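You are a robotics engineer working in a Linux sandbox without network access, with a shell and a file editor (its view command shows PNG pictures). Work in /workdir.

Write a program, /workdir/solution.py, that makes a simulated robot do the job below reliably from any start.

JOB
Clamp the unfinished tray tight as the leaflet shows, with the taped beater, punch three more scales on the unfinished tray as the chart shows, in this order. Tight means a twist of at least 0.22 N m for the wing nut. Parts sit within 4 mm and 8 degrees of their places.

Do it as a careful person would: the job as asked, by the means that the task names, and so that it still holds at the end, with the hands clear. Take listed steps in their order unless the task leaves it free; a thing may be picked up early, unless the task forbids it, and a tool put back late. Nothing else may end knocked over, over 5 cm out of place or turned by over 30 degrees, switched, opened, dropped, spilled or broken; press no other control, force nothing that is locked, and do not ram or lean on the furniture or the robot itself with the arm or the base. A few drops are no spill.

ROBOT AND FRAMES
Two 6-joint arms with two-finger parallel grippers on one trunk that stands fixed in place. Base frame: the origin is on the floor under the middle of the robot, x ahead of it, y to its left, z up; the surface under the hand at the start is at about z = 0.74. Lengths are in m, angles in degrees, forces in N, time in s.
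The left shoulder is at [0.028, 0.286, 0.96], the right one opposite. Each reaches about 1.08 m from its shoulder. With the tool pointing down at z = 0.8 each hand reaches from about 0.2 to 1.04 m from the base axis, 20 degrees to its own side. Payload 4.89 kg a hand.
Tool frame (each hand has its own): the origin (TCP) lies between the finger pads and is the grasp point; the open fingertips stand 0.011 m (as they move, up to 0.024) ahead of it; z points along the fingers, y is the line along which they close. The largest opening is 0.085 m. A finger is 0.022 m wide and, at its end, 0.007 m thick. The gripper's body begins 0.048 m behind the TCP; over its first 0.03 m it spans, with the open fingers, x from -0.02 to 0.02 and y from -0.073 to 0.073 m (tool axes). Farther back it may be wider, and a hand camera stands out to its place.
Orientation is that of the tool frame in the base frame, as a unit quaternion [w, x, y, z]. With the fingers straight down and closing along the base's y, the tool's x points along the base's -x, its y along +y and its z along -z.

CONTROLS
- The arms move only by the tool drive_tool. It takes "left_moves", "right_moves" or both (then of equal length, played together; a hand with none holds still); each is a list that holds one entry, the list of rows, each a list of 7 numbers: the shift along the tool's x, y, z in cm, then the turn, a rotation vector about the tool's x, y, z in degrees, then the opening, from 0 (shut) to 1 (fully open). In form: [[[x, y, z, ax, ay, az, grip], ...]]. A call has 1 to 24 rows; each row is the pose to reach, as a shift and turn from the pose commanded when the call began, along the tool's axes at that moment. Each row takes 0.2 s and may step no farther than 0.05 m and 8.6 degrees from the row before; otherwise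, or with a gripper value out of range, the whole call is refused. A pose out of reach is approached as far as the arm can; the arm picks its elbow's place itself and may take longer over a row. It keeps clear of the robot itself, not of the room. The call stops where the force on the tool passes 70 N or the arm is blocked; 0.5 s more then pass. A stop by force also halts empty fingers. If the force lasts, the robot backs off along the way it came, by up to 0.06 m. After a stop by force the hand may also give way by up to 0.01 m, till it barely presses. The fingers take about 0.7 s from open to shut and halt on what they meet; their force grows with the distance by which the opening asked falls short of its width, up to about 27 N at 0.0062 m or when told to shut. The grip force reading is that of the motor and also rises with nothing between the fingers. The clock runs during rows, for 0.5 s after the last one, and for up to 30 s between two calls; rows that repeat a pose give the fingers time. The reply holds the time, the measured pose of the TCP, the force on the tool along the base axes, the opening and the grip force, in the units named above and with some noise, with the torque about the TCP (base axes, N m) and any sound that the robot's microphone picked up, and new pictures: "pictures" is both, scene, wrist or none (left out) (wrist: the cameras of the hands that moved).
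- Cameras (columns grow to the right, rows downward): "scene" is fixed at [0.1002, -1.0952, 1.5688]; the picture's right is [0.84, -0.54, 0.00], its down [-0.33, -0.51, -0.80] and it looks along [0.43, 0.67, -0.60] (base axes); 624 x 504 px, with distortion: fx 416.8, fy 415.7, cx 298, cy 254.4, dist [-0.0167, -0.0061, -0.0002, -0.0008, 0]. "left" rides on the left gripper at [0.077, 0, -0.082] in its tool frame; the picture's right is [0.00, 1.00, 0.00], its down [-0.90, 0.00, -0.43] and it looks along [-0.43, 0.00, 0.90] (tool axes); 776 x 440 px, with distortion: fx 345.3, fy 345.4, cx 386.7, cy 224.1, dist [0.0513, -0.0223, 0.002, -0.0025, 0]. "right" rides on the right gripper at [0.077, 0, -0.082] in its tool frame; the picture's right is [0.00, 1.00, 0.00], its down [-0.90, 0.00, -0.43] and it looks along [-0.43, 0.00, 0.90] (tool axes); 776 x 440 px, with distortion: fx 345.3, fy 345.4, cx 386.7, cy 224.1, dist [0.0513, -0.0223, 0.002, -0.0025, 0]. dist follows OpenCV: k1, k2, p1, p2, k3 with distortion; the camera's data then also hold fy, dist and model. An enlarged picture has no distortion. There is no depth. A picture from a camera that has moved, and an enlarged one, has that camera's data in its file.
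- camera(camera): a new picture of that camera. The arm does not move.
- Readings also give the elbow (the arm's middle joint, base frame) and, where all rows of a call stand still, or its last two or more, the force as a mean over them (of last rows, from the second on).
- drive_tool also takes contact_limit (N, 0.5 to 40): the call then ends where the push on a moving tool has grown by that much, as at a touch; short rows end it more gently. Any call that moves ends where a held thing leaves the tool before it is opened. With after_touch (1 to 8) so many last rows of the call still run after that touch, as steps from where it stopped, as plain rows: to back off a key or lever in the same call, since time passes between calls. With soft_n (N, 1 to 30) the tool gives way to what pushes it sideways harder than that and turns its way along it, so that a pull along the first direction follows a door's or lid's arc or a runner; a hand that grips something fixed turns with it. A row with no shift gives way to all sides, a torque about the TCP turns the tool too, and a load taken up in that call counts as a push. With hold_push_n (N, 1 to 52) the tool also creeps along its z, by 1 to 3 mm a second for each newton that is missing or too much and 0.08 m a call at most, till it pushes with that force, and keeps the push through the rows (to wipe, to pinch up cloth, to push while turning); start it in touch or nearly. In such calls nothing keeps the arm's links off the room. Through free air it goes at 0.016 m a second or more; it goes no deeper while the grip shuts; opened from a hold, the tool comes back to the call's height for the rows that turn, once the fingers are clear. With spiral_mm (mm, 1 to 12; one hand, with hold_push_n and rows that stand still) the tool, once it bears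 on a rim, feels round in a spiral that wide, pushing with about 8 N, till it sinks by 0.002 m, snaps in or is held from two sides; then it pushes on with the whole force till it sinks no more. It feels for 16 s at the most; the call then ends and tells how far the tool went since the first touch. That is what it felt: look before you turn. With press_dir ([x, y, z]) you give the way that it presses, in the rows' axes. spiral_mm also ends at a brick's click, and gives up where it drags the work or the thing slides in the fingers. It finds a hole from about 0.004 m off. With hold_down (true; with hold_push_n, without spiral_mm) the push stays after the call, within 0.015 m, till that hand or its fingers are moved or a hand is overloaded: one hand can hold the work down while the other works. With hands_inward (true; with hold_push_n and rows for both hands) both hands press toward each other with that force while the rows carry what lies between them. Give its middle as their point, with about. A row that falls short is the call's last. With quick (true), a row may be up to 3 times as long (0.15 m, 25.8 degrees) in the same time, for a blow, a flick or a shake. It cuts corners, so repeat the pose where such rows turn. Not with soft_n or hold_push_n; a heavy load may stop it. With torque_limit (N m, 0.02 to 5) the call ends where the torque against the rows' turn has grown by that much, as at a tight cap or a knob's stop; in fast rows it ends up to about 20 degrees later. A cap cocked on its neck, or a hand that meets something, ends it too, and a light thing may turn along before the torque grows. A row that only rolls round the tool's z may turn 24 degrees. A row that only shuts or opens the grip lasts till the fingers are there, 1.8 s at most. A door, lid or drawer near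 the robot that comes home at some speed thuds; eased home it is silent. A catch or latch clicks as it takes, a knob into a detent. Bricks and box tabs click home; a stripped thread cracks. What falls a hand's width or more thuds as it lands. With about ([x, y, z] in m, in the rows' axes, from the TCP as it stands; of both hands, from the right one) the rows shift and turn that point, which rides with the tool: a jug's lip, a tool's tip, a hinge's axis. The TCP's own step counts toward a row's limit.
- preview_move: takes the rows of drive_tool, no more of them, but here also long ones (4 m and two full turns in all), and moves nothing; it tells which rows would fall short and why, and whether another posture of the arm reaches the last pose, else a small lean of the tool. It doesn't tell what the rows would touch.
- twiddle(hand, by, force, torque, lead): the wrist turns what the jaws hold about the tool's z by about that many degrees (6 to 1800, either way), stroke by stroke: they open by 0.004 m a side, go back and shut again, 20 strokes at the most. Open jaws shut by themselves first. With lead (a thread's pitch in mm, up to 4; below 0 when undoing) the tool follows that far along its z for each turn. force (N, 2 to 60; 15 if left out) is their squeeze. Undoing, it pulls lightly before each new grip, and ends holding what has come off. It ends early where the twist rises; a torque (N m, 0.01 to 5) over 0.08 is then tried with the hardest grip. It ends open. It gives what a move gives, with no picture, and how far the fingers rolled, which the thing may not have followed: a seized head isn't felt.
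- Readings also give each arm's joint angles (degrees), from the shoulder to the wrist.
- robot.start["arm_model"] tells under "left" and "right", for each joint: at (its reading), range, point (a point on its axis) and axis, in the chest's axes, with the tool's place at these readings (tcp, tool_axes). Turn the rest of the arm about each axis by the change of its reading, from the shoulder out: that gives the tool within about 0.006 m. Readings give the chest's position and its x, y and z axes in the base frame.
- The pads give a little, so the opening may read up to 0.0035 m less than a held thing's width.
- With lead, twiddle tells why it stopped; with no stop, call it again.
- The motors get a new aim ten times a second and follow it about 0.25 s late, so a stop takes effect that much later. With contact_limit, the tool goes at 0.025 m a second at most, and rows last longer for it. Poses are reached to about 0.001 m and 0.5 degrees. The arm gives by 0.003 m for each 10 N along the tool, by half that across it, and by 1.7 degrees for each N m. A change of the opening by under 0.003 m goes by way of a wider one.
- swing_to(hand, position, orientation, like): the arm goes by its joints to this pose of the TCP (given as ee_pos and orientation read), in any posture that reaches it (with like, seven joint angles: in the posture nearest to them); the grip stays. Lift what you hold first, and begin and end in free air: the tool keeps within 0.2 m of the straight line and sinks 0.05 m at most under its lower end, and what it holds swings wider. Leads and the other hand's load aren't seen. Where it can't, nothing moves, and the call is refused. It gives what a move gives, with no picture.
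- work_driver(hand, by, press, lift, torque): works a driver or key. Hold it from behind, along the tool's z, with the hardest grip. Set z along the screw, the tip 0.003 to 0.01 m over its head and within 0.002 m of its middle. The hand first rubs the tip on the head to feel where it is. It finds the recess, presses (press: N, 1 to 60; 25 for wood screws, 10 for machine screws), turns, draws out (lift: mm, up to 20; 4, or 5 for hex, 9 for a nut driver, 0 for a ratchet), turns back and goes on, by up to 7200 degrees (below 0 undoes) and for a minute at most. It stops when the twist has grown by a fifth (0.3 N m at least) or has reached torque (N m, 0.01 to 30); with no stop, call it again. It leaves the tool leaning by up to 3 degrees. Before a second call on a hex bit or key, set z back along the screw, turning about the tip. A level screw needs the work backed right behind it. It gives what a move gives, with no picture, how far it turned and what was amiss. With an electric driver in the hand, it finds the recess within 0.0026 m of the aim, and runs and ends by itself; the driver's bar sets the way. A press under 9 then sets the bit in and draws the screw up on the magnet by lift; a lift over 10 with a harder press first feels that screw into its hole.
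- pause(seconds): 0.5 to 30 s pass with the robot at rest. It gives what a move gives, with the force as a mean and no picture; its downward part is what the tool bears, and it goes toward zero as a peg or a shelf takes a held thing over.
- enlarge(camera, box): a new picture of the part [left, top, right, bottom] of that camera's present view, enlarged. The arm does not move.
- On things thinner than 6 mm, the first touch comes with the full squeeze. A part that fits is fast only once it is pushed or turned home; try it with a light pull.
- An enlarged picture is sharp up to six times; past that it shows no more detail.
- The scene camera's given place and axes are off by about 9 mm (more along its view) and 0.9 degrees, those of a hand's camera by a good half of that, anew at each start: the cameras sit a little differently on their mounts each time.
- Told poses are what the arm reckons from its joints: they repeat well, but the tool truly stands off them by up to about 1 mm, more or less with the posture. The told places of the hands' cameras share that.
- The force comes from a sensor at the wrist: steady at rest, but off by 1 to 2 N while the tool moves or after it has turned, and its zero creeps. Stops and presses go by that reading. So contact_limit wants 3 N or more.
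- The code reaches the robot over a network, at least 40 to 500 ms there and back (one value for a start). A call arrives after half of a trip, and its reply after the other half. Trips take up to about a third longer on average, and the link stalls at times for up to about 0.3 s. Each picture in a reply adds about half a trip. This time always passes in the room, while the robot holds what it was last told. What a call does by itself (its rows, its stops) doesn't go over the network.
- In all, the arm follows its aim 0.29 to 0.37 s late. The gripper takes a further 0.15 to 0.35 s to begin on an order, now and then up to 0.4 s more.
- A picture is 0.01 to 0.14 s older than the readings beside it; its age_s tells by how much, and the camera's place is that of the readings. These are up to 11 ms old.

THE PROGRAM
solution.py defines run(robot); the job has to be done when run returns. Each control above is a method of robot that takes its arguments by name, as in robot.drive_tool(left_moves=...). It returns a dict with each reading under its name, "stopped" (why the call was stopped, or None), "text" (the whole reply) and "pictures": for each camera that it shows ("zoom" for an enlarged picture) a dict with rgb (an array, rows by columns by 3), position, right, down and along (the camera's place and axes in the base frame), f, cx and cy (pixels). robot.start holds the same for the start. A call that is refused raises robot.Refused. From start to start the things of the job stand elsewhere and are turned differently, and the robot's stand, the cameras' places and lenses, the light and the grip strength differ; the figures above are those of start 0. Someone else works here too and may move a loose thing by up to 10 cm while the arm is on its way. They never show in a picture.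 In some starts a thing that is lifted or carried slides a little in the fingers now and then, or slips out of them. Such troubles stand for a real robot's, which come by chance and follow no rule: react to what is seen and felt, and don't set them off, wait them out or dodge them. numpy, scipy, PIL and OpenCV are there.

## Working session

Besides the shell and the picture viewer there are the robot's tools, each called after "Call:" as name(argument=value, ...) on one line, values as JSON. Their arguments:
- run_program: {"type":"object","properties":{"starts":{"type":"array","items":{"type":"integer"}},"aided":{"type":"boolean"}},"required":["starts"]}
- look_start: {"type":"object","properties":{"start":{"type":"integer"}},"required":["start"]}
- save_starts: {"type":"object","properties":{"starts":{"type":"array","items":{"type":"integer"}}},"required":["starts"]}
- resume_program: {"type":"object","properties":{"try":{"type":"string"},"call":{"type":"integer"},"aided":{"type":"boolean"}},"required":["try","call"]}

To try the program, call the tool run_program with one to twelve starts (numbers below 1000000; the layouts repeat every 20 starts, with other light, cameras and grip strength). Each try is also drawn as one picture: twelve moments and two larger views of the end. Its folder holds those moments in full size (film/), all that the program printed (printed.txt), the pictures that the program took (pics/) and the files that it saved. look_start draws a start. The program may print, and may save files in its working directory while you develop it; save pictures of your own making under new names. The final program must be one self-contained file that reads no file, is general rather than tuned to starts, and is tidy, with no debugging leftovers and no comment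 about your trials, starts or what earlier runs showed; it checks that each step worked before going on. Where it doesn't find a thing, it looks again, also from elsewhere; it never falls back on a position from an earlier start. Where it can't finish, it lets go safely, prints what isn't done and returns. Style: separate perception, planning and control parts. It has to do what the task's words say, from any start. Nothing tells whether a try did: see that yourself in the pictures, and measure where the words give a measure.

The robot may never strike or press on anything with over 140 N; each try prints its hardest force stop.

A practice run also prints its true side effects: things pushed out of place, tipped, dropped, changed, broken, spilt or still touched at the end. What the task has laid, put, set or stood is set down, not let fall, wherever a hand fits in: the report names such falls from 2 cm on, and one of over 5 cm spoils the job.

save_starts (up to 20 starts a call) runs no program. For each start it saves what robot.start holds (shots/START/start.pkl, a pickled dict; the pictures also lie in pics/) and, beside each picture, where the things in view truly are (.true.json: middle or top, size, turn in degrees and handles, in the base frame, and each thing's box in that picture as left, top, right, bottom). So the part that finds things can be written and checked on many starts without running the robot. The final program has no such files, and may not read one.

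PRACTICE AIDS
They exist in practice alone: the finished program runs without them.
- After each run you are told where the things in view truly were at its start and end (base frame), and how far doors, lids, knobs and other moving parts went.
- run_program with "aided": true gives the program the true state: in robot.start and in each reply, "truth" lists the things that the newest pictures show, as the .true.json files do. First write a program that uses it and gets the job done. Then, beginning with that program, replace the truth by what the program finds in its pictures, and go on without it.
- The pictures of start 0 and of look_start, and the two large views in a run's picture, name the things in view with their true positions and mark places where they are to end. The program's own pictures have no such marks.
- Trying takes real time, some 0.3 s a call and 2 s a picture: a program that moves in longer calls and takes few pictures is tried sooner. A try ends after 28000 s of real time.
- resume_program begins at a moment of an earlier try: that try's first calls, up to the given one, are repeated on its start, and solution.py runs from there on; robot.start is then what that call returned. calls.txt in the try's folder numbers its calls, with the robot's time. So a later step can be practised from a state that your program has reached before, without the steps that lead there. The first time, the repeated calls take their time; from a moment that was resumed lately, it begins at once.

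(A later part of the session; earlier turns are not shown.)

```bash
cd /workdir; cat src/b4_bench.py src/b5_read.py src/b6_cuts.py src/c0_kin.py
```

```text
# ---- What is known of the bench -------------------------------------------------------

BULKS = {"pad": (PAD_OUTER, PAD_OUTER, PAD_TOP), "tray": (TRAY_RADIUS, TRAY_RADIUS, TRAY_TOP),
         "strap": (*STRAP_HALF, STRAP_TOP), "nut": (NUT_SPAN / 2, 0.0105, NUT_TOP),
         "beater": (*BEATER_HALF, BEATER_TOP), "punch": (SLEEVE_RADIUS, SLEEVE_RADIUS, PUNCH_LENGTH)}
CARD_HEIGHT = 0.28


def lattice(spans, counts):
    return box(*[np.linspace(*span, count) for span, count in zip(spans, counts)])


def as_balls(points):
    return np.c_[points, np.zeros(len(points))]


def moved_balls(pose, balls):
    return np.c_[moved(pose, balls[:, :3]), balls[:, 3]]


class Thing:
    """A loose thing: where it was at first, and where it was last seen."""

    def __init__(self, kind, pose):
        self.kind, self.home, self.pose = kind, pose, pose
        self.held = self.handled = self.lost = False
        half_x, half_y, height = BULKS[kind]
        if kind in ROUND:
            self.skin = lathe(*itertools.product(np.linspace(0.02, half_x, 8), (0, height)), count=40)
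        else:
            self.skin = lattice(((-half_x, half_x), (-half_y, half_y), (0, height)), (15, 3, 5))

    def middle(self):
        return moved(self.pose, BULKS[self.kind][2] / 2 * Z)

    def is_standing(self):
        return self.kind == "punch" and tilt_of(self.pose) < 20


class Bench:
    """What is known of the bench: the table, the board with its fittings, the loose things, the wall."""

    def __init__(self, board, grid, top):
        self.board, self.grid = board, grid
        self.studs = [board @ shift(0, side * STUD_Y, STUD_TOP) for side in (1, -1)]
        self.block = None
        self.things = []
        self.other_arm = np.zeros((0, 4))
        self.inland = cv2.distanceTransform(np.pad(top, 1).astype(np.uint8), cv2.DIST_L2, 5)[1:-1, 1:-1]
        self.fronts = np.full(len(top), grid.xy[0, -1, 0])

    def all(self, kind):
        return [thing for thing in self.things if thing.kind == kind]

    def one(self, kind):
        return self.all(kind)[0]

    def after(self, changes):
        """The bench as it will be once these things are at other poses (None: in the hand)."""
        future = copy.copy(self)
        future.things = [thing for thing in self.things if thing not in changes]
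        future.things += [Thing(thing.kind, pose) for thing, pose in changes.items() if pose is not None]
        return future

    def with_arm(self, balls):
        """The bench with the other arm over it."""
        crowded = copy.copy(self)
        crowded.other_arm = balls
        return crowded

    def from_edge(self, points):
        """How far these points are inside the table's edge."""
        return map_coordinates(self.inland.T, self.grid.cells(np.atleast_2d(points)).T, order=1) * self.grid.cell

    def note_tall_things(self, hidden):
        """Behind the board, whatever hides the table and is not a known thing is a card or the wall."""
        points = self.grid.points(TABLE + 0.005).reshape(-1, 3)
        unknown = (self.gaps(points) > 0.03) & (points[:, 0] > self.board[0, 3] + 0.2)
        tall = cv2.morphologyEx((hidden & unknown.reshape(hidden.shape)).astype(np.uint8),
                                cv2.MORPH_OPEN, np.ones((5, 5)))
        on_table = self.inland.max(1) * self.grid.cell > 0.04
        fronts = np.where(tall > 0, self.grid.xy[..., 0], self.fronts[:, None]).min(1)
        wall = np.percentile(fronts[on_table], 60)
        self.fronts = minimum_filter1d(np.where(on_table, np.minimum(fronts, wall), wall), 9)

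    def front(self, y):
        return np.interp(y, self.grid.xy[:, 0, 1], self.fronts)

    def blocks(self, without=()):
        """All that stands on the table: (pose, half length, half width, height, whether round)."""
        blocks = [(self.board, *BOARD_HALF, BOARD_TOP, False)]
        blocks += [(self.board @ turn(Z, angle) @ shift(0.102, 0, 0), 0.008, 0.008, BOARD_TOP + 0.016, False)
                   for angle in (45, 135, 225, 315)]
        for side in (1, -1):
            blocks += [(self.board @ shift(0, side * STUD_Y, 0), 0.008, 0.008, STUD_TOP, True),
                       (self.board @ shift(0, side * HEEL_Y, 0), 0.019, 0.011, HEEL_TOP, False)]
        if self.block is not None:
            blocks.append((self.block, BLOCK_HALF, BLOCK_HALF, BLOCK_TOP, False))
        return blocks + [(thing.pose, *BULKS[thing.kind], thing.kind in ROUND)
                         for thing in self.things if not thing.held and thing not in without]

    def gaps(self, points, without=(), height_gain=1.0):
        """Each point's distance from the nearest thing on the table, below zero inside one."""
        least = np.full(len(points), np.inf)
        for pose, half_x, half_y, height, is_round in self.blocks(without):
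            x, y, z = ((points - pose[:3, 3]) @ pose[:3, :3]).T
            sides = (np.hypot(x, y) - half_x, 0 * y - half_y) if is_round else (abs(x) - half_x, abs(y) - half_y)
            beyond = np.array([*sides, (abs(z - height / 2) - height / 2) * height_gain])
            outside = np.sqrt((np.maximum(beyond, 0) ** 2).sum(0))
            least = np.minimum(least, outside + np.minimum(beyond.max(0), 0))
        return least

    def room(self, balls, without=()):
        """The least room round these balls. Heights are sure, so room under a point counts fourfold."""
        (x, y, z), radii = balls[:, :3].T, balls[:, 3]
        gain = np.where(radii > 0, 1.0, 4.0)
        card = np.maximum(self.front(y) - x, z - TABLE - CARD_HEIGHT)
        arm = (cdist(balls[:, :3], self.other_arm[:, :3]) - self.other_arm[:, 3]).min(1, initial=np.inf)
        rooms = [(z - TABLE) * gain, card, self.fronts.max() - x, arm, self.gaps(balls[:, :3], without, gain)]
        return float((np.min(rooms, 0) - radii).min())

    def vacant(self, points, without=()):
        """Which of these points are over the table and in no known thing."""
        flat = [thing for thing in self.things if thing.kind in ROUND or thing.lost]
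        return ((points[:, 2] > self.ground(points[:, :2], without)) & (self.from_edge(points) > 0)
                & (self.gaps(points, (*flat, *without)) > 0) & (points[:, 0] < self.front(points[:, 1])))

    def ground(self, xy, without=()):
        """The height of what a thing would lie on at these places."""
        points = np.concatenate([xy, np.zeros_like(xy[..., :1])], -1)
        on_board = (abs(moved(inverse(self.board), points)[..., :2]) < BOARD_HALF).all(-1)
        heights = TABLE + BOARD_TOP * on_board
        for thing in self.things:
            if thing.kind in ROUND and not thing.held and thing not in without:
                radius = np.linalg.norm(xy - thing.pose[:2, 3], axis=-1)
                inner, top = (0, tray_height(radius)) if thing.kind == "tray" else (PAD_INNER, PAD_TOP)
                covered = (radius >= inner) & (radius < BULKS[thing.kind][0])
                heights = np.maximum(heights, covered * (thing.pose[2, 3] + top))
        return heights


# ---- Reading the bench ----------------------------------------------------------------

COUNTS = {"tray": 1, "pad": 1, "beater": 1, "strap": 2, "nut": 2}
COARSE, FINE = (0.012, 0.006, 0.003), (0.0015, 0.001)


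def best(fits):
    """The best of these pairs of a score and a pose."""
    return max(fits, key=lambda entry: entry[0])


def candidates(bench, thing, views, region):
    """Where in this region a thing may lie: on the table, on the board, or on a round thing."""
    feet = ring(0.06, 0, 6)[:, :2] if thing.kind in ROUND else [0]

    def ground(xy):
        return np.max([bench.ground(xy + foot, (thing,)) for foot in feet], 0)

    found = find(thing.kind, views, region, ground, lambda points: bench.vacant(points, (thing,)))
    return [entry for entry in found if entry[0] > 0.12]


def read_bench(views):
    """The bench as the survey shows it. A thing that does not show is marked as lost."""
    boards, punches = find("board", views), find("standing punch", views)
    if not boards or not punches or boards[0][0] < 0.35:
        return None
    board, grid = boards[0][1], Grid(*BENCH, 0.005)
    top, hidden = map_table(views, grid)
    bench = Bench(shift(place_of(board)) @ turn(Z, wrap(yaw_of(board), 180)), grid, top)
    bench.block = shift(punches[0][1][:2, 3], TABLE) @ turn(Z, yaw_of(bench.board))
    bench.things.append(Thing("punch", raised(bench.block, HOLE_FLOOR)))
    for kind, count in COUNTS.items():
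        if kind == "strap":
            bench.note_tall_things(hidden)
        least = 0.15 if kind == "tray" else 0.3
        poses = [pose for score, pose in find(kind, views, vacant=bench.vacant) if score > least]
        for k in range(count):
            thing = Thing(kind, poses[k] if k < len(poses) else board)
            thing.lost = k >= len(poses)
            if kind == "tray":
                thing.pose = fit_tray(thing.pose, best_views(views, kind, thing.pose, 3))[1]
            bench.things.append(thing)
    return bench


def locate_studs(studs, sightings, mount, far=0.47):
    """The studs' places, and the mount turned about a far point so that the near views agree too."""
    terms, offsets = [], []
    for k, (stud, views) in enumerate(zip(studs, sightings)):
        for view in views:
            seen = fit(SHAPES["stud"], stud, [view], (0.003, 0.0015, 0.0008), np.array([0.003, 0.003, 0, 0, 0, 0]))
            terms.append(np.c_[np.eye(2, 4, 2 * k), view.tool[:2, :2]])
            offsets.append((seen - stud)[:2, 3])
    *errors, bias = np.linalg.lstsq(np.vstack(terms), np.hstack(offsets), rcond=None)[0].reshape(3, 2)
    nudge = np.cross(Z, bias @ CAMERA[:2, :3]) / (far - sightings[0][0].depth(place_of(studs[0])))
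    return ([shift(error, 0) @ stud for error, stud in zip(errors, studs)],
            mount @ screw(np.r_[far * Z, nudge]) @ shift(-far * Z))


def refit(kind, pose, views, freedom=LEVEL):
    """A thing's exact pose near the believed one, and how well it fits there."""
    if kind == "tray":
        return fit_tray(pose, views, freedom)
    if kind == "punch" and tilt_of(pose) < 20:
        kind, freedom = "standing punch", LEVEL * NO_SPIN
    pose = fit(SHAPES[kind], pose, views, COARSE + FINE, freedom)
    return likeness(SHAPES[kind], pose, views), pose


def recheck(kind, pose, view):
    """The same from a hand that is about to grasp. One that leans far sees too flatly to measure anew."""
    if kind == "tray":
        return 1.6 * settle_tray(pose, [view])[0], pose
    score, seen = refit(kind, pose, [view])
    return score, pose if tilt_of(view.tool) < 135 and is_near(seen, pose, 0.005, 10) else seen


def examine(bench, thing, guess, views):
    """From close views, how a thing lies at a guessed place: level in one of its ways, or leaning."""
    middle, size = middle_of(thing.kind, guess)[:2], max(BULKS[thing.kind]) + 0.04
    if not views:
        return 0.0, guess
    starts = [guess] + [pose for _, pose in candidates(bench, thing, views, (middle - size, middle + size))[:1]]
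    level = best(refit(thing.kind, start, views) for start in starts)
    leaning = refit(thing.kind, fit(SHAPES[thing.kind], level[1], views, (size / 5, size / 8), FREE), views, FREE)
    return leaning if leaning[0] > level[0] + 0.03 and not is_near(level[1], leaning[1], 0.002, 3) else level


def refit_held(kind, pose, view):
    """A held thing's pose. It can slide along the pads and turn between them; a wide one also sags."""
    if kind == "beater":
        return locate_beater(pose, view)
    shape = SHAPES[kind]
    sag = np.array([0, 0, 0, 0.05 * (kind == "pad"), 0, 0])
    slid = fit(shape, pose, [view], COARSE + FINE, BETWEEN_PADS + sag, view.tool)
    kept = fit(shape, pose, [view], FINE, np.array([0.001, 0.001, 0, 0, 0, 0]))
    return slid if likeness(shape, slid, [view]) > likeness(shape, kept, [view]) + 0.05 else kept


def wing_pose(pose, view):
    """The pose of a nut on its stud, however its wings stand, and how well it fits."""
    spin = np.array([0.001, 0.001, 0, 0, 0, 0.5])
    return best(refit("nut", pose @ turn(Z, yaw), [view], spin) for yaw in range(0, 180, 30))


# ---- The tools at work, and their cuts -------------------------------------------------


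def tie_to_tray(view, tray):
    """Shift a view so that the chasing shows exactly where the tray is believed to be."""
    seen = fit(SHAPES["chasing"], tray, [view], (0.0025, 0.0015, 0.0008), np.array([0.003, 0.003, 0, 0, 0, 0]))
    view.pose = tray @ inverse(seen) @ view.pose


def locate_beater(pose, view):
    """The held beater's pose, by its tape, however a blow has turned it."""
    starts = [view.tool @ shift(slide, 0, 0) @ turn(Y, pitch) @ inverse(view.tool) @ pose
              for pitch in (0, -12, 12, -25, 25) for slide in (0, -0.015)]
    fits = [fit(SHAPES["tape"], start, [view], COARSE + FINE, BETWEEN_PADS, view.tool) for start in starts]
    return max(fits, key=lambda pose: likeness(SHAPES["tape"], pose, [view]))


def locate_punch(pose, view, slot):
    """How well the punch that stands near a slot fits the other hand's view, and its pose."""
    pose = raised(pose, slot[2, 3] - pose[2, 3])
    starts = [shift(slide * slot[:3, 0]) @ pose for slide in (0, -0.005, 0.005)]
    freedom = np.array([0.006, 0.0015, 0, 0.02, 0.15, 0])
    fits = [fit(SHAPES["punch"], start, [view], (0.005, 0.003, *FINE), freedom, slot) for start in starts]
    return best((likeness(SHAPES["punch"], pose, [view]), pose) for pose in fits)


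def cut_width(view, slot):
    """The width of the bright arc near a slot, taken at its flanks; zero if there is none."""
    def profiles(centres, angles, offsets):
        arcs = (SCALE_RADIUS + offsets)[:, None] * heading(angles)[:, None]
        points = moved(slot, centres[:, None, None] + arcs)
        return sample(grey, view.project(points.reshape(len(centres), -1, 3))).reshape(points.shape[:3])

    grey = view.rgb.mean(2)
    centres = lattice(((-0.003, 0.003), (-0.003, 0.003), (0, 0)), (41, 41, 1))
    levels = profiles(centres, np.linspace(-75, 75, 31), np.array([-9, -2, 0, 2, 9]) / 1e4)
    ridges = np.median(levels[..., 1:4].mean(2) - levels[..., ::4].max(2), axis=1)
    if ridges.max() < 8:
        return 0.0
    offsets = np.linspace(-0.001, 0.001, 41)
    levels = profiles(centres[[ridges.argmax()]], np.r_[-74.0:-39:2, 40:75:2], offsets)[0]
    levels -= np.percentile(levels, 15, axis=1, keepdims=True)
    return float(np.median((levels > levels.max(1, keepdims=True) / 2).mean(1)) * np.ptp(offsets))


# ======================================================================================
# Planning
# ======================================================================================


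class Arm:
    """The build of one arm: where its links are, and what its joints read, for a tool pose."""

    UPPER, FORE, SIDE_STEP, WRIST_STEP, WRIST_TO_TOOL = 0.425, 0.392, 0.134, 0.100, 0.242

    def __init__(self, side, start):
        model = start["arm_model"][side]
        self.sign = 1 if side == "right" else -1
        self.base = np.add(model["point"][0], start["chest position"])
        self.ranges = np.delete(np.array(model["range"]), 2, axis=0)

    def posture(self, pose):
        """Joint angles and links (end, end, radius), or None where the pose is out of reach."""
        wrist = moved(pose, -self.WRIST_TO_TOOL * Z)
        if level_gap(wrist, self.base) < self.SIDE_STEP + 0.05:
            return None
        offset = np.degrees(np.arcsin(self.SIDE_STEP / level_gap(wrist, self.base)))
        swing = bearing(wrist - self.base) - self.sign * offset
        ahead, side = heading(swing), self.sign * heading(swing + 90)
        tool_x, tool_z = pose[:3, 0], pose[:3, 2]
        step = unit(np.cross(tool_z, self.sign * side))
        knuckle = wrist - self.WRIST_STEP * step
        cuff = knuckle - self.SIDE_STEP * side
        out, up = (cuff - self.base) @ ahead, cuff[2] - self.base[2]
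        fold = (out ** 2 + up ** 2 - self.UPPER ** 2 - self.FORE ** 2) / (2 * self.UPPER * self.FORE)
        if abs(fold) >= 1:
            return None
        bend = np.arccos(fold)
        lift = np.arctan2(out, up) - np.arctan2(self.FORE * np.sin(bend), self.UPPER + self.FORE * fold)
        pitch = lift + bend + np.arctan2(step[2], step @ ahead)
        roll = self.sign * np.arctan2(step @ pose[:3, 1], -step @ tool_x)
        joints = np.r_[self.sign * swing, np.degrees([lift, bend, pitch, np.arccos(tool_z @ side), roll])]
        elbow = self.base + self.UPPER * (np.sin(lift) * ahead + np.cos(lift) * Z)
        links = [(self.base + 0.138 * side, elbow + 0.138 * side, 0.062), (elbow, cuff, 0.045),
                 (cuff - 0.02 * side, knuckle, 0.048), (knuckle - 0.025 * step, wrist, 0.048),
                 (wrist - 0.025 * tool_z, wrist + 0.09 * tool_z, 0.045)]
        return joints, links

    def slack(self, pose):
        """How far the nearest joint is from its limit, or the wrist or elbow from lying straight."""
        posture = self.posture(pose)
        if posture is None:
            return -1.0
        joints = posture[0]
        limits = np.minimum(joints - self.ranges[:, 0], self.ranges[:, 1] - joints)
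        return min(limits.min() - 6, joints[2] - 15, joints[4] - 18, 162 - joints[4])

    def balls(self, pose):
        """The forearm and wrist as balls (x, y, z, radius)."""
        return np.vstack([np.c_[np.linspace(a, b, 6), np.full(6, radius)]
                          for a, b, radius in self.posture(pose)[1][1:]])

    def own_room(self, pose, balls):
        """The least room between these balls and the arm's own upper arm, its foot, and the deck under it."""
        a, b, radius = self.posture(pose)[1][0]
        spine = np.vstack([np.linspace(a, b, 10), np.linspace(self.base, self.base - 0.2 * Z, 5)])
        to_arm = np.linalg.norm(balls[:, None, :3] - spine, axis=2).min(1) - radius - 0.015
        to_deck = (balls[:, :3] - self.base - (0.11, np.inf, -0.16)).max(1)
        return (np.minimum(to_arm, to_deck) - balls[:, 3]).min()

    def attitude(self, pose):
        """The tool's lean (two angles) and its yaw, counted so that the wrist never winds past its stop."""
        lean = unit(np.cross(-Z, pose[:3, 2])) * (180 - tilt_of(pose))
        yaw = yaw_of(turn(lean, -1) @ pose @ DOWN)
        posture = self.posture(pose)
        wound = 0.0 if posture is None else self.sign * (posture[0][0] - posture[0][5])
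        return np.r_[moved(turn(Z, -yaw), lean)[:2], wound + wrap(yaw - wound)]

    def glide(self, start, goal, step=0.04, centre=0 * Z):
        """Poses from start to goal, eased in and out, with the tool's point centre on a straight line."""
        first, change = self.attitude(start), self.attitude(goal) - self.attitude(start)
        origin, line = moved(start, centre), moved(goal, centre) - moved(start, centre)
        swing = np.linalg.norm(change[:2]) + abs(change[2])
        length = np.linalg.norm(line) + np.radians(swing) * np.linalg.norm(centre)
        count = int(np.ceil(max(length / step, swing / min(7.5, 3 + 120 * step))))
        poses = []
        for share in (np.arange(count) + 0.5) / count if count > 1 else ():
            lean_x, lean_y, yaw = first + share * change
            poses.append(shift(origin + share * line) @ turn(Z, yaw) @ turn([lean_x, lean_y, 0], 1)
                         @ DOWN @ shift(-centre))
        return poses + [goal]
```

```bash
cd /workdir; cat src/c2_plan.py src/d0_hand.py
```

```text
# ---- Routes ---------------------------------------------------------------------------

TRAVEL_ROOM = 0.02


def hand_balls(opening):
    """Fingers, camera, plug and wrist as points and balls (x, y, z, radius) in the tool's frame."""
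    half, tip = opening / 2, tip_reach(opening)
    stations = (-0.07, tip - 0.047, tip - 0.006, tip)
    points = [lattice(((0.03, 0.093), (-0.013, 0.013), (-0.108, -0.082)), (6, 3, 3)),
              lattice(((-0.055, -0.03), (-0.02, 0.02), (-0.11, -0.07)), (3, 4, 4)), ring(0.0375, -0.085)]
    for z in tip - np.array([0, 6, 11, 17, 23, 29, 38, 47, 57, 68, 80, 92, 110]) / 1000:
        wide = np.interp(z, stations, (0.02, 0.0145, 0.011, 0.011))
        outer = np.interp(z, stations, (0.063 + 0.22 * half, half + 0.0315, half + 0.0135, half + 0.008))
        finger = lattice(((-wide, wide), (half if z > -0.046 else 0.007, outer), (z, z)), (4, 5, 1))
        points += [finger, finger * [1, -1, 1]]
    return np.vstack([as_balls(np.vstack(points)), (0, 0, -0.12, 0.0375)])


def arm_bulk(arm, pose, load):
    """An arm with its hand and load as a few balls, for the other arm to keep clear of."""
    hand = np.array([(0, 0, 0, 0.035), (0, 0, -0.035, 0.045), (0, 0, -0.08, 0.06), (0.077, 0, -0.09, 0.025)])
    held = [as_balls(moved(load.pose, load.skin[::7]))] if load else []
    return np.vstack([arm.balls(pose), moved_balls(pose, hand), *held])


def room_at(bench, arm, pose, balls, without=(), sink=0.0):
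    """The least room round the arm and these balls of the tool; below zero if the pose is out of reach."""
    if arm.slack(pose) < 0:
        return -1.0
    placed = moved_balls(pose, balls)
    whole = np.vstack([placed, arm.balls(pose)]) - [0, 0, sink, 0]
    return min(bench.room(whole, without), arm.own_room(pose, placed[::4]))


def plan_route(bench, arm, start, goal, balls, centre=0 * Z):
    """Way points to the goal: up, across at the lowest height that is clear, and down. None if none."""
    def clear(poses):
        return all(room_at(bench, arm, pose, balls, sink=0.015) > TRAVEL_ROOM for pose in poses)

    def detour(ends, outward, straighten):
        poses = arm.glide(*ends, centre=centre)
        middle = poses[(len(poses) - 1) // 2]
        if straighten:
            middle = hand_pose(place_of(middle), arm.attitude(middle)[2])
        return [ends[0], shift(outward * heading(bearing(place_of(middle) - arm.base))) @ middle, ends[1]]

    lowest = min(start[2, 3], goal[2, 3])
    for straighten, outward in itertools.product((False,) if centre.any() else (False, True), (0, 0.1, 0.2, -0.1)):
        for level in np.arange(lowest, max(lowest + 0.1, TABLE + 0.42), 0.025):
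            way = [raised(end, max(0.0, level - end[2, 3])) for end in (start, goal)]
            if not clear(way):
                continue
            way = detour(way, outward, straighten) if outward or straighten else way
            poses = [pose for a, b in zip(way, way[1:]) for pose in arm.glide(a, b, 0.025, centre)]
            if min(map(arm.slack, poses)) >= 0 and clear(poses[::4]) and clear(poses):
                return way + [goal]
    return None


# ---- Grasps ---------------------------------------------------------------------------

Grasp = namedtuple("Grasp", "pose width opening cost give", defaults=(0, 0.006))
SMALL = ("strap", "nut", "punch")

# Pinches as (point, closing axis, width): those to work with, and makeshift ones to lay a thing aside.
PINCHES = {
    "pad": [(0.066 * way + PAD_TOP / 2 * Z, way, 0.051) for way in heading(np.arange(0.0, 360, 45))],
    "strap": [(STRAP_TOP / 2 * Z, Y, 0.024)],
    "nut": [(0.021 * Z, X, 0.0455)],
    "beater": [(BEATER_TOP / 2 * Z - 0.02 * X, Y, 0.047)],
    "punch": [(0.058 * Z, Y, 0.0122)],
}
MAKESHIFTS = {
    "strap": [(STRAP_TOP / 2 * Z, X, 0.066)] + [(STRAP_TOP / 2 * Z + x * X, Y, 0.024) for x in (-0.024, 0.024)],
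    "nut": [(0.027 * Z + x * X, Y, 0.0056) for x in (-0.021, 0.021)] + [(0.008 * Z, Y, 0.019)],
    "beater": [(BEATER_TOP / 2 * Z + x * X, unit(Y + slope * Z), 0.047 + 0.02 * abs(slope))
               for x in (0.02, -0.01, 0.05) for slope in (0, -0.25, 0.25)]
              + [(BEATER_TOP / 2 * Z + 0.02 * X, Z, 0.030)],
}


def pinch_pose(point, closing, lean, width, floor):
    """The tool pose that pinches this point from above, with the fingertips just off the floor."""
    along = moved(turn(closing, lean), unit(closing * closing[2] - Z))
    pose = np.eye(4)
    pose[:3, :3] = np.c_[np.cross(closing, along), closing, along]
    corner = 0.011 * abs(pose[2, 0]) + width / 2 * abs(closing[2])
    depth = min(0.015, (point[2] - floor - 0.0025 - corner) / -along[2])
    return shift(point + (depth - tip_reach(width)) * along) @ pose


def grasps(thing, makeshift=False):
    """The ways to take hold of a thing as it lies, each with the tool's pose in the thing's frame."""
    if thing.kind == "tray":
        for angle, roll in itertools.product(np.arange(0.0, 360, 10), (90, -90)):
            rim = hand_pose(0.150 * heading(angle) + 0.036 * Z, angle + 180, 58) @ turn(Z, roll)
            yield Grasp(rim @ shift(0, 0, 0.0125), 0.006, 0.017)
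        return
    floor = moved(thing.pose, thing.skin)[:, 2].min()
    most = 30 if makeshift else 10 if thing.kind == "beater" else 20
    leans = range(-most, most + 1, 10) if tilt_of(thing.pose) < 20 else range(-60, 61, 5)
    pinches = [(*pinch, 0) for pinch in PINCHES[thing.kind]]
    pinches += [(*pinch, 5) for pinch in MAKESHIFTS.get(thing.kind, ()) if makeshift]
    for (point, axis, width, cost), flip in itertools.product(pinches, (1, -1)):
        closing = flip * thing.pose[:3, :3] @ axis
        if abs(closing[2]) > 0.7 or (thing.kind == "beater" and flip < 0 and not makeshift):
            continue
        for lean in leans:
            pose = inverse(thing.pose) @ pinch_pose(moved(thing.pose, point), closing, lean, width, floor)
            yield Grasp(pose, width, min(width + 0.018, FULL_OPENING), cost)
            yield Grasp(pose, width, width + 0.008, cost + 2)
    if makeshift and thing.kind in SMALL:
        yield from loose_grasps(thing, floor)


def loose_grasps(thing, floor):
    """Grasps from any side, for a small part in a tight place. It turns as the fingers shut on it."""
    for closing, lean in itertools.product(heading(np.arange(0.0, 360, 15)), (0, 20, 35, 50, 62)):
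        span = min(np.ptp(moved(thing.pose, thing.skin) @ closing), FULL_OPENING)
        pose = inverse(thing.pose) @ pinch_pose(thing.middle(), closing, lean, 0.012, floor)
        if span + 0.008 <= FULL_OPENING:
            yield Grasp(pose, span, span + 0.008, 15, span)


def backed(pose, distance):
    """A grasp drawn back out of its grip, as nearly upward as the fingers allow."""
    closing = pose[:3, 1]
    return shift(distance * unit(Z - closing * closing[2])) @ pose


def strain(arm, pose):
    """How awkward a pose is for the arm: much lean, a wound wrist, joints near their limits."""
    slack = min(arm.slack(pose), arm.slack(raised(backed(pose, 0.05), 0.05)))
    if slack < 1:
        return np.inf
    return (180 - tilt_of(pose)) / 10 + max(0.0, 20 - slack) / 6 + abs(arm.posture(pose)[0][5]) / 120


def lane(pose):
    """The way from a grasp to free air."""
    poses = [backed(pose, distance) for distance in (0, 0.015, 0.03, 0.055)]
    return poses + [raised(poses[-1], 0.025), raised(poses[-1], 0.05)]


def lane_room(bench, arm, grasp, place, thing):
    """The least room round the open hand on its lane, with the thing at this place."""
    least, balls = np.inf, hand_balls(grasp.opening)
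    for pose in lane(place @ grasp.pose):
        least = min(least, room_at(bench, arm, pose, balls, (thing,)))
        if least < 0:
            break
    return least


def comes_free(bench, thing, grasp):
    """Whether a small part that is drawn out along the lane gets past all that is over it."""
    skin = moved_balls(inverse(grasp.pose), as_balls(thing.skin))
    return all(bench.room(moved_balls(pose, skin), (thing,)) > 0.001 for pose in lane(thing.pose @ grasp.pose)[3:])


def plan_transfer(bench, arm, thing, goals, makeshift=False):
    """The easiest grasp that serves to take a thing and to set it at one of the goals: (grasp, goal)."""
    options, rooms = [], {}

    def room(grasp, place):
        if (id(grasp), id(place)) not in rooms:
            rooms[id(grasp), id(place)] = lane_room(bench, arm, grasp, place, thing)
        return rooms[id(grasp), id(place)]

    for grasp in list(grasps(thing, makeshift)):
        cost = grasp.cost + strain(arm, thing.pose @ grasp.pose)
        if cost < np.inf and room(grasp, thing.pose) > 0:
            if thing.kind not in SMALL or comes_free(bench, thing, grasp):
                options += [(cost + strain(arm, goal @ grasp.pose) + apart(thing.pose, goal)[1] / 180, grasp, goal)
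                            for goal in goals]
    options = sorted((option for option in options if option[0] < np.inf), key=lambda option: option[0])
    for wanted, extra_cost in ((0.008, 4), (0.004, np.inf), (0.0015, np.inf if makeshift else 0)):
        for cost, grasp, goal in options:
            if cost - options[0][0] < extra_cost and room(grasp, thing.pose) > wanted < room(grasp, goal):
                if plan_carry(bench, arm, thing, grasp, goal):
                    return grasp, goal
                rooms[id(grasp), id(goal)] = -1.0
    return None


def loaded_balls(thing, hold, width):
    return np.vstack([hand_balls(width), as_balls(moved(hold, thing.skin))])


def plan_carry(bench, arm, thing, grasp, goal):
    hold = inverse(grasp.pose)
    return plan_route(bench.after({thing: None}), arm, thing.pose @ grasp.pose, goal @ grasp.pose,
                      loaded_balls(thing, hold, grasp.width), place_of(hold))


def any_yaw(pose, step=30):
    return [pose @ turn(Z, yaw) for yaw in range(0, 360, step)]


def free_spots(benches, thing):
    """Places on the table near a thing that have room all round it on each of these benches."""
    spots = Grid(*BENCH, 0.03).points(TABLE).reshape(-1, 3)
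    size = BULKS[thing.kind][0]
    free = benches[0].from_edge(spots) > size + 0.04
    for bench, height in itertools.product(benches, (0.005, 0.06)):
        free &= bench.gaps(spots + height * Z, (thing,)) > size + 0.045
        free &= spots[:, 0] < bench.fronts.min() - size - 0.06
    return [shift(spot) for spot in sorted(spots[free], key=lambda spot: level_gap(spot, thing.middle()))]


def aside_goals(benches, thing, upright):
    """Poses on free spots of the table for a thing, either set upright or lying as it does."""
    lying = np.eye(4) if upright else shift(-thing.middle()) @ thing.pose
    lying = raised(lying, -moved(lying, thing.skin)[:, 2].min())
    yaws = (-45, 0, 45) if upright and thing.kind == "beater" else range(0, 360, 45)
    return [spot @ turn(Z, yaw) @ lying for spot in free_spots(benches, thing)[:27:13] for yaw in yaws]


def spots_near(bench, thing, pose):
    """This place on the table and places up to 3 cm beside it, as far as they are free."""
    spots = [pose @ shift(0, offset, 0) for offset in (0, 0.01, -0.01, 0.02, -0.02, 0.03, -0.03)]
    return [spot for spot in spots if bench.from_edge(place_of(spot))[0] > 0.015
            and bench.gaps(moved(spot, thing.skin), (thing,)).min() > -0.003]


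def entry_height(bench, thing, goal):
    """How far over its goal a thing is still well clear of all that it has to pass on its way down."""
    skin = moved_balls(goal, as_balls(thing.skin))
    heights = np.arange(0.008, 0.2, 0.003)
    return next((height for height in heights if bench.room(skin + [0, 0, height, 0], (thing,)) > 0.02), 0.2)


def viewpoints(target, distance, yaw):
    """Tool poses from which the hand's camera looks at the target from about this side."""
    for extra, pitch in itertools.product((0, 25, -25), (25, 10, 40, -10)):
        yield hand_pose(target, yaw + extra, pitch - 25.5) @ shift(-moved(CAMERA, distance * Z))


def search_places(bench, thing):
    """Where to look for a lost thing: under its last known place, then over the rest of the table."""
    last = np.r_[thing.middle()[:2], TABLE]
    places = Grid(bench.board[:2, 3] - (0.08, 0.9), bench.board[:2, 3] + (0.3, 0.3), 0.28).points(TABLE)
    return [last] + sorted((place for place in places.reshape(-1, 3) if bench.from_edge(place)[0] > 0.05),
                           key=lambda place: level_gap(place, last))


# ======================================================================================
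# Control
# ======================================================================================


class Trouble(Exception):
    """A step did not go as it should; it may be tried again."""


class Hand:
    """One arm, with its gripper and its camera."""

    def __init__(self, robot, side, readings):
        self.robot, self.side, self.readings = robot, side, readings
        self.arm = Arm(side, robot.start)
        self.opening = FULL_OPENING
        self.mount = self.wood = None
        self.load = self.hold = self.held_width = None

    def reading(self, name):
        return np.array(self.readings[f"{self.side}_{name}"], float)

    @property
    def pose(self):
        pose = shift(self.reading("ee_pos"))
        pose[:3, :3] = Rotation.from_quat(np.roll(self.reading("orientation"), -1)).as_matrix()
        return pose

    @property
    def width(self):
        return float(self.reading("width"))

    def drive(self, changes, openings=None, **options):
        """One call through these changes of the present pose. Tells whether something stopped it."""
        rows = [[float(value) for value in (*100 * place_of(change), *turn_of(change), opening / FULL_OPENING)]
                for change, opening in zip(changes, openings or itertools.repeat(self.opening))]
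        try:
            self.readings.update(self.robot.drive_tool(**{f"{self.side}_moves": [rows]}, **options))
        except self.robot.Refused as refusal:
            raise Trouble(f"a move was refused: {refusal}") from refusal
        if self.load:
            self.check_load()
        return bool(self.readings["stopped"])

    def check_load(self):
        thing = self.load
        thing.pose = self.pose @ self.hold
        if "left the tool" in (self.readings["stopped"] or ""):
            self.readings.update(self.robot.pause(seconds=1.0), stopped="slip")
        if self.width < 0.0012:
            self.forget_load(lost=True)
            raise Trouble(f"the {thing.kind} slipped out of the fingers")
        if self.width < self.held_width - 0.005:
            self.held_width = self.width
            raise Trouble(f"the {thing.kind} has turned in the fingers")

    def follow(self, poses, **options):
        for first in range(0, len(poses), 22):
            here = inverse(self.pose)
            if self.drive([here @ pose for pose in poses[first:first + 22]], **options):
                return True
        return False

    def move(self, *way, step=0.04):
        """Go through free air by these way points."""
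        centre = place_of(self.hold) if self.load else 0 * Z
        step = min(step, 0.03) if self.load else step
        poses = []
        for start, goal in zip((self.pose, *way), way):
            poses += self.arm.glide(start, goal, step, centre)
        if self.follow(poses + [way[-1]]):
            raise Trouble(f"the {self.side} hand was stopped on its way")
        if not is_near(self.pose, way[-1], 0.01, 4):
            raise Trouble(f"the {self.side} hand fell short of its goal")

    def touch(self, goal, force=5.0, step=0.0025):
        """Feel the way to the goal. Tells whether the tool met something."""
        return self.follow(self.arm.glide(self.pose, goal, step) + [goal], contact_limit=force)

    def settle(self):
        self.drive([np.eye(4)])

    def grip(self, opening):
        self.opening = opening
        self.settle()

    def take_load(self, thing, hold):
        self.load, self.hold, self.held_width = thing, hold, self.width
        thing.held = thing.handled = True

    def forget_load(self, lost=False):
        self.load.held, self.load.lost, self.load = False, lost, None

    def view(self, point=None, radius=None):
        """A picture from this hand's camera: all of it, or enlarged to this radius round a point."""
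        if point is None:
            picture = self.robot.camera(camera=self.side)["pictures"][self.side]
        else:
            whole = self.robot.start["pictures"][self.side]
            size = np.array(whole["rgb"].shape[1::-1])
            x, y, depth = moved(inverse(self.pose @ CAMERA @ self.mount), point)
            half = size * np.clip(whole["f"] * radius / depth / size[1], 1 / 12, 1 / 2)
            middle = np.clip(whole["f"] * np.array([x, y]) / depth + (whole["cx"], whole["cy"]), half, size - half)
            corners = [int(value) for value in (*middle - half, *middle + half)]
            picture = self.robot.enlarge(camera=self.side, box=corners)["pictures"]["zoom"]
        return View(picture, self.reading("ee_pos"), self.width, self.mount, self.wood)
```

```bash
cd /workdir; cat src/d1_skills.py src/d2_clamp.py
```

```text
# ---- Looking and carrying --------------------------------------------------------------

SURVEY = {"left": [((0.50, 0.10, 1.13), 0, -15), ((0.55, 0.12, 1.13), -85, -15)],
          "right": [((0.42, -0.66, 1.13), 0, -20), ((0.62, -0.68, 1.14), 0, -12), ((0.58, -0.62, 1.14), -90, -8),
                    ((0.58, -0.52, 1.14), 90, -15), ((0.56, -0.20, 1.14), 90, 0), ((0.42, -0.12, 1.14), 0, -25),
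                    ((0.56, -0.10, 1.14), -80, -8), ((0.56, -0.10, 1.14), 0, -5)]}
REST = {"left": hand_pose((0.36, 0.56, 1.12)), "right": hand_pose((0.45, -0.66, 1.10))}
SURE = 0.45
HOVER = 0.055


class Worker:
    """Both hands at the bench, with the skills to find, take and set down loose things."""

    def __init__(self, robot):
        readings = dict(robot.start)
        self.left, self.right = Hand(robot, "left", readings), Hand(robot, "right", readings)
        self.bench = None

    def survey(self):
        """Look over the whole table, calibrate both cameras on its grain, and find all the things."""
        views = {}
        self.right.move(hand_pose(*SURVEY["right"][0]))
        for hand in (self.left, self.right):
            views[hand.side] = []
            for viewpoint in SURVEY[hand.side]:
                hand.move(hand_pose(*viewpoint))
                views[hand.side].append(hand.view())
            if hand is self.left:
                hand.move(REST["left"])
        mounts, agreeing = calibrate(views)
        if agreeing < 200:
            raise Trouble("the views of the table do not agree")
        for hand in (self.left, self.right):
            hand.mount, hand.wood = mounts[hand.side], wood_tint(views[hand.side])
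            for view in views[hand.side]:
                view.wood = hand.wood
        self.bench = read_bench(views["left"] + views["right"])
        if self.bench is None:
            raise Trouble("the clamping board is not in view")

    def measure_studs(self):
        """See each stud from two sides: that gives its place, and the camera's error close to the hand."""
        hand, sightings = self.right, []
        for stud in self.bench.studs:
            outward = bearing(place_of(stud) - hand.arm.base)
            sightings.append([])
            for yaw in sorted((outward - 100, outward + 70), key=lambda a: abs(a - hand.arm.attitude(hand.pose)[2])):
                self.travel(hand, hand_pose(place_of(stud) + 0.06 * Z, yaw, -8))
                sightings[-1].append(hand.view(place_of(stud) - 0.015 * Z, 0.035))
        self.bench.studs, hand.mount = locate_studs(self.bench.studs, sightings, hand.mount)
        first, second = map(place_of, self.bench.studs)
        self.bench.board = shift((first + second) / 2 - STUD_TOP * Z) @ turn(Z, bearing(first - second) - 90)

    def other(self, hand):
        return self.left if hand is self.right else self.right

    def route(self, hand, goal):
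        if hand.load:
            balls, centre = loaded_balls(hand.load, hand.hold, hand.width), place_of(hand.hold)
        else:
            balls, centre = hand_balls(max(hand.opening, hand.width)), 0 * Z
        bench, other = self.bench, self.other(hand)
        if other.load:
            bench = bench.with_arm(arm_bulk(other.arm, other.pose, other.load))
        return plan_route(bench, hand.arm, hand.pose, goal, balls, centre)

    def travel(self, hand, goal):
        """Go to the goal by a clear route. The other hand gets out of the way first, if it is empty."""
        if not self.other(hand).load and goal is not REST[hand.side]:
            self.park(self.other(hand))
        way = self.route(hand, goal)
        if way is None:
            raise Trouble(f"there is no clear way for the {hand.side} hand")
        hand.move(*way[:-1])
        if not is_near(way[-2], goal, 0.001, 1):
            hand.move(goal, step=0.025)

    def park(self, hand):
        if not is_near(hand.pose, REST[hand.side], 0.02, 5):
            self.travel(hand, REST[hand.side])

    def look_round(self, hand, point, distance, radius, yaws):
        """Views of a place from each of these sides, as far as the hand gets there."""
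        views, balls = [], hand_balls(FULL_OPENING)
        hand.opening = FULL_OPENING
        for yaw in yaws:
            for pose in viewpoints(point, distance, yaw):
                if room_at(self.bench, hand.arm, pose, balls, sink=0.015) > TRAVEL_ROOM and self.route(hand, pose):
                    self.travel(hand, pose)
                    views.append(hand.view(point, radius))
                    break
        return views

    def inspect(self, hand, thing, guess):
        """Look from two sides whether a thing lies about here, and take in its exact pose if so."""
        size = max(BULKS[thing.kind])
        views = self.look_round(hand, middle_of(thing.kind, guess), 0.24 + size, size + 0.025, (-60, 30))
        score, pose = examine(self.bench, thing, guess, views)
        thing.lost = score < SURE
        if not thing.lost:
            thing.pose = pose

    def search(self, hand, thing):
        """Find a thing that is not where it was: near that place first, then all over the table."""
        size = max(BULKS[thing.kind])
        for place in search_places(self.bench, thing):
            views = self.look_round(hand, place, 0.40, 0.25, (80, 0, -80))
            region = place[:2] - size - 0.2, place[:2] + size + 0.2
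            for _, pose in candidates(self.bench, thing, views, region)[:3]:
                self.inspect(hand, thing, pose)
                if not thing.lost:
                    return
        raise Trouble(f"the {thing.kind} is nowhere to be seen")

    def confirm(self, hand, thing):
        """Look from where the hand is that a thing lies as believed, and take in its exact pose."""
        view = hand.view(thing.middle(), max(BULKS[thing.kind]) + 0.025)
        score, pose = recheck(thing.kind, thing.pose, view)
        if score < SURE:
            thing.lost = True
            raise Trouble(f"the {thing.kind} is no longer where it was")
        thing.pose = pose

    def seize(self, hand, thing, grasp):
        """Go to a thing, see that it is still there, and shut the fingers on it."""
        planned = thing.pose
        hand.opening = max(grasp.opening, 0.05) if thing.kind == "strap" and not grasp.cost else grasp.opening
        self.travel(hand, backed(planned @ grasp.pose, HOVER))
        self.confirm(hand, thing)
        if not is_near(planned @ grasp.pose, thing.pose @ grasp.pose, 0.006, 10):
            raise Trouble(f"the {thing.kind} lies otherwise than planned for")
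        goal = thing.pose @ grasp.pose
        hand.opening = grasp.opening
        hand.move(backed(goal, 0.025), step=0.02)
        if hand.touch(goal, 8.0, 0.004) and not is_near(hand.pose, goal, 0.003, 5):
            thing.lost = True
            raise Trouble(f"the fingers met something on their way to the {thing.kind}")
        hand.grip(0)
        if not max(0.0012, grasp.width - grasp.give) < hand.width < grasp.width + 0.005:
            thing.lost = True
            hand.grip(grasp.opening)
            raise Trouble(f"the fingers did not close on the {thing.kind} as they should")
        hand.take_load(thing, inverse(hand.pose) @ thing.pose)

    def take(self, hand, thing, grasp):
        self.seize(hand, thing, grasp)
        if thing.kind in SMALL and tilt_of(hand.pose) < 175 and not thing.is_standing():
            hand.move(backed(hand.pose, HOVER), step=0.02)

    def look_at_load(self, hand):
        thing = hand.load
        view = hand.view(thing.middle(), max(BULKS[thing.kind]) + 0.02)
        thing.pose = refit_held(thing.kind, thing.pose, view)
        hand.hold = inverse(hand.pose) @ thing.pose

    def lower(self, hand, goal):
        """Lower the held thing till it is borne. A small one that stops early feels for its way."""
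        thing = hand.load
        for feel in (False, True) if thing.kind in SMALL else (False,):
            if feel:
                hand.drive([np.eye(4)] * 2, hold_push_n=5, spiral_mm=5, press_dir=list(-hand.pose[2, :3]))
            hand.touch(raised(hand.pose, goal[2, 3] - thing.pose[2, 3] - 0.008))
            if thing.pose[2, 3] < goal[2, 3] + 0.005:
                return
        raise Trouble(f"the {thing.kind} does not go down into its place")

    def put(self, hand, goal, opening):
        """Carry the held thing over the goal, set it down, let go, and look at it."""
        thing = hand.load
        above = raised(goal, entry_height(self.bench, thing, goal))
        self.travel(hand, raised(above, 0.012) @ inverse(hand.hold))
        if thing.kind != "tray":
            self.look_at_load(hand)
        hand.move(above @ inverse(hand.hold), step=0.01)
        self.lower(hand, goal)
        self.release(hand, opening)
        thing.pose = goal
        if thing.kind == "tray":
            self.inspect(hand, thing, goal)
        else:
            self.confirm(hand, thing)

    def release(self, hand, opening):
        hand.forget_load()
        hand.grip(opening)
        hand.move(backed(hand.pose, HOVER), step=0.02)

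    def transfer(self, hands, thing, goals, makeshift=False):
        """Set a thing at one of the goals with the first of these hands that can. Tells whether one could."""
        for hand in hands:
            plan = plan_transfer(self.bench, hand.arm, thing, goals, makeshift)
            if plan:
                grasp, goal = plan
                self.take(hand, thing, grasp)
                self.put(hand, goal, grasp.opening)
                return True
        return False

    def lay_aside(self, thing, benches):
        for upright in (False,) if thing.kind == "punch" else (True, False):
            if self.transfer((self.right, self.left), thing, aside_goals(benches, thing, upright), makeshift=True):
                return
        raise Trouble(f"there is no way to take the {thing.kind}")

    def bring(self, thing, goals, distance, angle, hands=None):
        """One try at having a thing lie at one of its goals; it is laid aside first if it lies badly."""
        if thing.lost:
            self.search(self.right, thing)
        if not any(is_near(thing.pose, goal, distance, angle) for goal in goals):
            if not self.transfer(hands or (self.right,), thing, goals):
                self.lay_aside(thing, [self.bench])
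        return not thing.lost and any(is_near(thing.pose, goal, distance, angle) for goal in goals)

    def let_go(self, hand):
        """Leave the hand empty and in free air; what it holds is set down on a free part of the table."""
        if hand.load:
            thing = hand.load
            droop = 0.6 * max(BULKS[thing.kind])
            thing.pose = raised(thing.pose, -droop)
            hand.hold = inverse(hand.pose) @ thing.pose
            for spot in free_spots([self.bench], thing):
                goal = shift(place_of(spot) - thing.middle() + 0.05 * Z) @ hand.pose
                if hand.arm.slack(raised(goal, -0.05 - droop)) > 0 and self.route(hand, goal):
                    self.travel(hand, goal)
                    break
            hand.touch(raised(hand.pose, TABLE - hand.pose[2, 3]), 8.0)
            hand.forget_load(lost=True)
        if hand.opening == 0:
            hand.grip(min(hand.width + 0.014, FULL_OPENING))
        if hand.pose[2, 3] < TABLE + 0.2:
            hand.move(backed(hand.pose, HOVER), step=0.02)

    def free_hands(self, hands=None):
        for hand in hands or (self.right, self.left):
            with contextlib.suppress(Trouble):
                self.let_go(hand)

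    def stand_back(self):
        """End with both hands empty and clear of the work."""
        if self.bench:
            self.free_hands()
            for hand in (self.right, self.left):
                with contextlib.suppress(Trouble):
                    self.park(hand)

    def persist(self, step, *arguments, tries=8, recover=None):
        """Try a step till it tells that it is done; after trouble, free the hands first."""
        for _ in range(tries):
            try:
                if step(*arguments):
                    return
            except Trouble as trouble:
                print(f"Trying again: {trouble}.")
                (recover or self.free_hands)()
        raise Trouble("it did not work in several tries")


# ---- Clamping the tray -----------------------------------------------------------------

THREAD_START, NUT_SEAT, THREAD_PITCH = -0.0152, -0.0227, 0.00125
TIGHT = 0.5


class Clamping:
    """The leaflet's steps: the pad, the tray, two straps, two wing nuts."""

    def __init__(self, worker):
        self.worker, self.bench, self.hand = worker, worker.bench, worker.right
        self.tray_seat = self.bench.board @ shift(0, 0, BOARD_TOP + PAD_TOP) @ turn(Z, -90)
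        self.nuts = []

    def seats(self, kind, stud):
        stud = shift(place_of(stud)) @ turn(Z, yaw_of(self.bench.board) + 90)
        if kind == "strap":
            return any_yaw(raised(stud, HEEL_TOP - STUD_TOP), 180)
        return any_yaw(raised(stud, THREAD_START), 30)

    def lay_pad(self):
        goals = any_yaw(raised(self.bench.board, BOARD_TOP), 30)
        self.worker.persist(self.worker.bring, self.bench.one("pad"), goals, 0.003, 16)

    def keep_in_reach(self, part):
        """Lay a part aside if the tray, once it is on the pad, would leave no room to take it."""
        if part.lost:
            self.worker.search(self.hand, part)
        later = self.bench.after({self.bench.one("tray"): self.tray_seat})
        if plan_transfer(later, self.hand.arm, part, self.seats(part.kind, self.bench.studs[0])):
            return True
        self.worker.lay_aside(part, [self.bench, later])
        return False

    def seat_tray(self, tray):
        """Set the tray on the pad, then push it to the very middle with the fingertips at its rim."""
        hand, middle = self.hand, place_of(self.tray_seat)
        if not self.worker.bring(tray, [self.tray_seat], 0.011, 5):
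            return False
        if not is_near(tray.pose, self.tray_seat, 0.0016, 5):
            for way in heading(np.arange(45.0, 360, 90)):
                if (place_of(tray.pose) - middle) @ way > 0.0008:
                    rim = middle + (TRAY_RADIUS + 0.0092) * way + (TRAY_TOP + 0.015) * Z
                    goal = hand_pose(rim, wrap(bearing(way), 180))
                    hand.opening = 0.002
                    self.worker.travel(hand, shift(0.016 * way) @ goal)
                    hand.touch(goal, 15.0, 0.002)
                    hand.move(shift(0.008 * way) @ goal, shift(0.008 * way + HOVER * Z) @ goal)
            self.worker.inspect(hand, tray, self.tray_seat)
        return not tray.lost and is_near(tray.pose, self.tray_seat, 0.002, 5)

    def lay_tray(self):
        for part in self.bench.all("nut") + self.bench.all("strap"):
            self.worker.persist(self.keep_in_reach, part)
        self.worker.persist(self.seat_tray, self.bench.one("tray"), tries=10)

    def fit_pair(self, kind, angle):
        """Put one part of this kind over each stud, the left one on the left."""
        parts = sorted(self.bench.all(kind), key=lambda part: -part.pose[1, 3])
        for part, stud in zip(parts, self.bench.studs):
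            self.worker.persist(self.worker.bring, part, self.seats(kind, stud), 0.003, angle)
        return parts

    def lay_straps(self):
        self.fit_pair("strap", 6)

    def start_nuts(self):
        self.nuts = list(zip(self.fit_pair("nut", 16), self.bench.studs))

    def over_nut(self, nut, stud, offset, lowest):
        """The upright hand on the stud's axis at the nut's height, turned by offset from its wings."""
        ahead = bearing(place_of(stud) - self.hand.arm.base) - 15
        yaw = ahead + lowest + (yaw_of(nut.pose) + offset - ahead - lowest) % 180
        return hand_pose((*stud[:2, 3], nut.pose[2, 3] + 0.0285), yaw), yaw - ahead - lowest

    def reach_nut(self, nut, stud, offset, lowest, opening):
        """See how the wings stand and bring the open fingers down round them."""
        hand = self.hand
        hand.opening = 0.06
        self.worker.travel(hand, raised(self.over_nut(nut, stud, offset, lowest)[0], HOVER))
        score, pose = wing_pose(nut.pose, hand.view(nut.middle(), 0.045))
        if score < 0.3:
            raise Trouble("the wing nut is not to be seen on its stud")
        nut.pose = pose
        goal, stroke = self.over_nut(nut, stud, offset, lowest)
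        hand.opening = opening
        hand.move(raised(goal, 0.03), step=0.04)
        if hand.touch(goal, 8.0, 0.004):
            raise Trouble("the fingers met the wing nut")
        return stroke

    def run_down(self, nut, stud, depth):
        """Turn a nut by half turns, pinched by its wing tips, till it bears or is this deep on the stud."""
        hand = self.hand
        stroke = self.reach_nut(nut, stud, 90, -90, 0.058)
        hand.grip(0)
        while True:
            if hand.width < 0.04:
                raise Trouble("the fingers missed the wing tips")
            before, idle = hand.pose, hand.reading("ft_torque")[2]
            rolls = [turn(Z, angle) for angle in np.linspace(0, stroke, int(stroke / 23) + 2)[1:]]
            bears = hand.drive(rolls, torque_limit=0.22)
            bears = bears or hand.width < 0.04 or hand.reading("ft_torque")[2] - idle > 0.16
            turned = apart(before, hand.pose)[1]
            nut.pose = raised(nut.pose, -THREAD_PITCH * turned / 360) @ turn(Z, -turned)
            if bears or nut.pose[2, 3] < stud[2, 3] + depth:
                break
            stroke = 180
            back = [turn(Z, angle) for angle in np.linspace(0, -180, 9)]
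            axis = shift(stud[:2, 3], nut.pose[2, 3] + 0.0285)
            sunk = shift(place_of(inverse(hand.pose) @ axis)) @ back[-1]
            hand.drive(back + [sunk, sunk], [0.058] * 10 + [0])
        hand.grip(0.058)
        hand.move(raised(hand.pose, 0.04))
        return bears or depth > NUT_SEAT

    def tighten(self, nut, stud):
        """Turn a nut with both fingers as a fork behind its wings, till the wrist feels it tight."""
        hand = self.hand
        stroke = self.reach_nut(nut, stud, 0, -20, 0.028) + 140
        hand.drive([turn(Z, 15), turn(Z, 30), turn(Z, 30)])
        idle, twist, turned = hand.reading("ft_torque")[2], 0.0, 30
        while twist < TIGHT and turned < stroke - 24:
            before = hand.pose
            hand.drive([turn(Z, angle) for angle in range(1, 25)], torque_limit=max(TIGHT - twist, 0.05))
            twist = abs(hand.reading("ft_torque")[2] - idle)
            turned += max(apart(before, hand.pose)[1], 1)
        nut.pose = nut.pose @ turn(Z, min(0, 44 - turned))
        hand.drive([turn(Z, -20)])
        hand.drive([turn(Z, -10)])
        hand.move(raised(hand.pose, 0.04))
        return twist >= TIGHT

    def tighten_nuts(self):
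        """Bring both nuts down before either is tightened, so that the tray stays level."""
        first, second = self.nuts
        self.worker.persist(self.run_down, *first, NUT_SEAT + 0.0008, tries=4)
        for nut in (second, first):
            self.worker.persist(self.run_down, *nut, NUT_SEAT - 0.004, tries=4)
        for nut in (first, second, first):
            self.worker.persist(self.tighten, *nut)
        self.worker.persist(self.tray_sits, self.bench.one("tray"), tries=2)

    def tray_sits(self, tray):
        self.worker.inspect(self.hand, tray, self.tray_seat)
        return not tray.lost and is_near(tray.pose, self.tray_seat, 0.004, 8)
```

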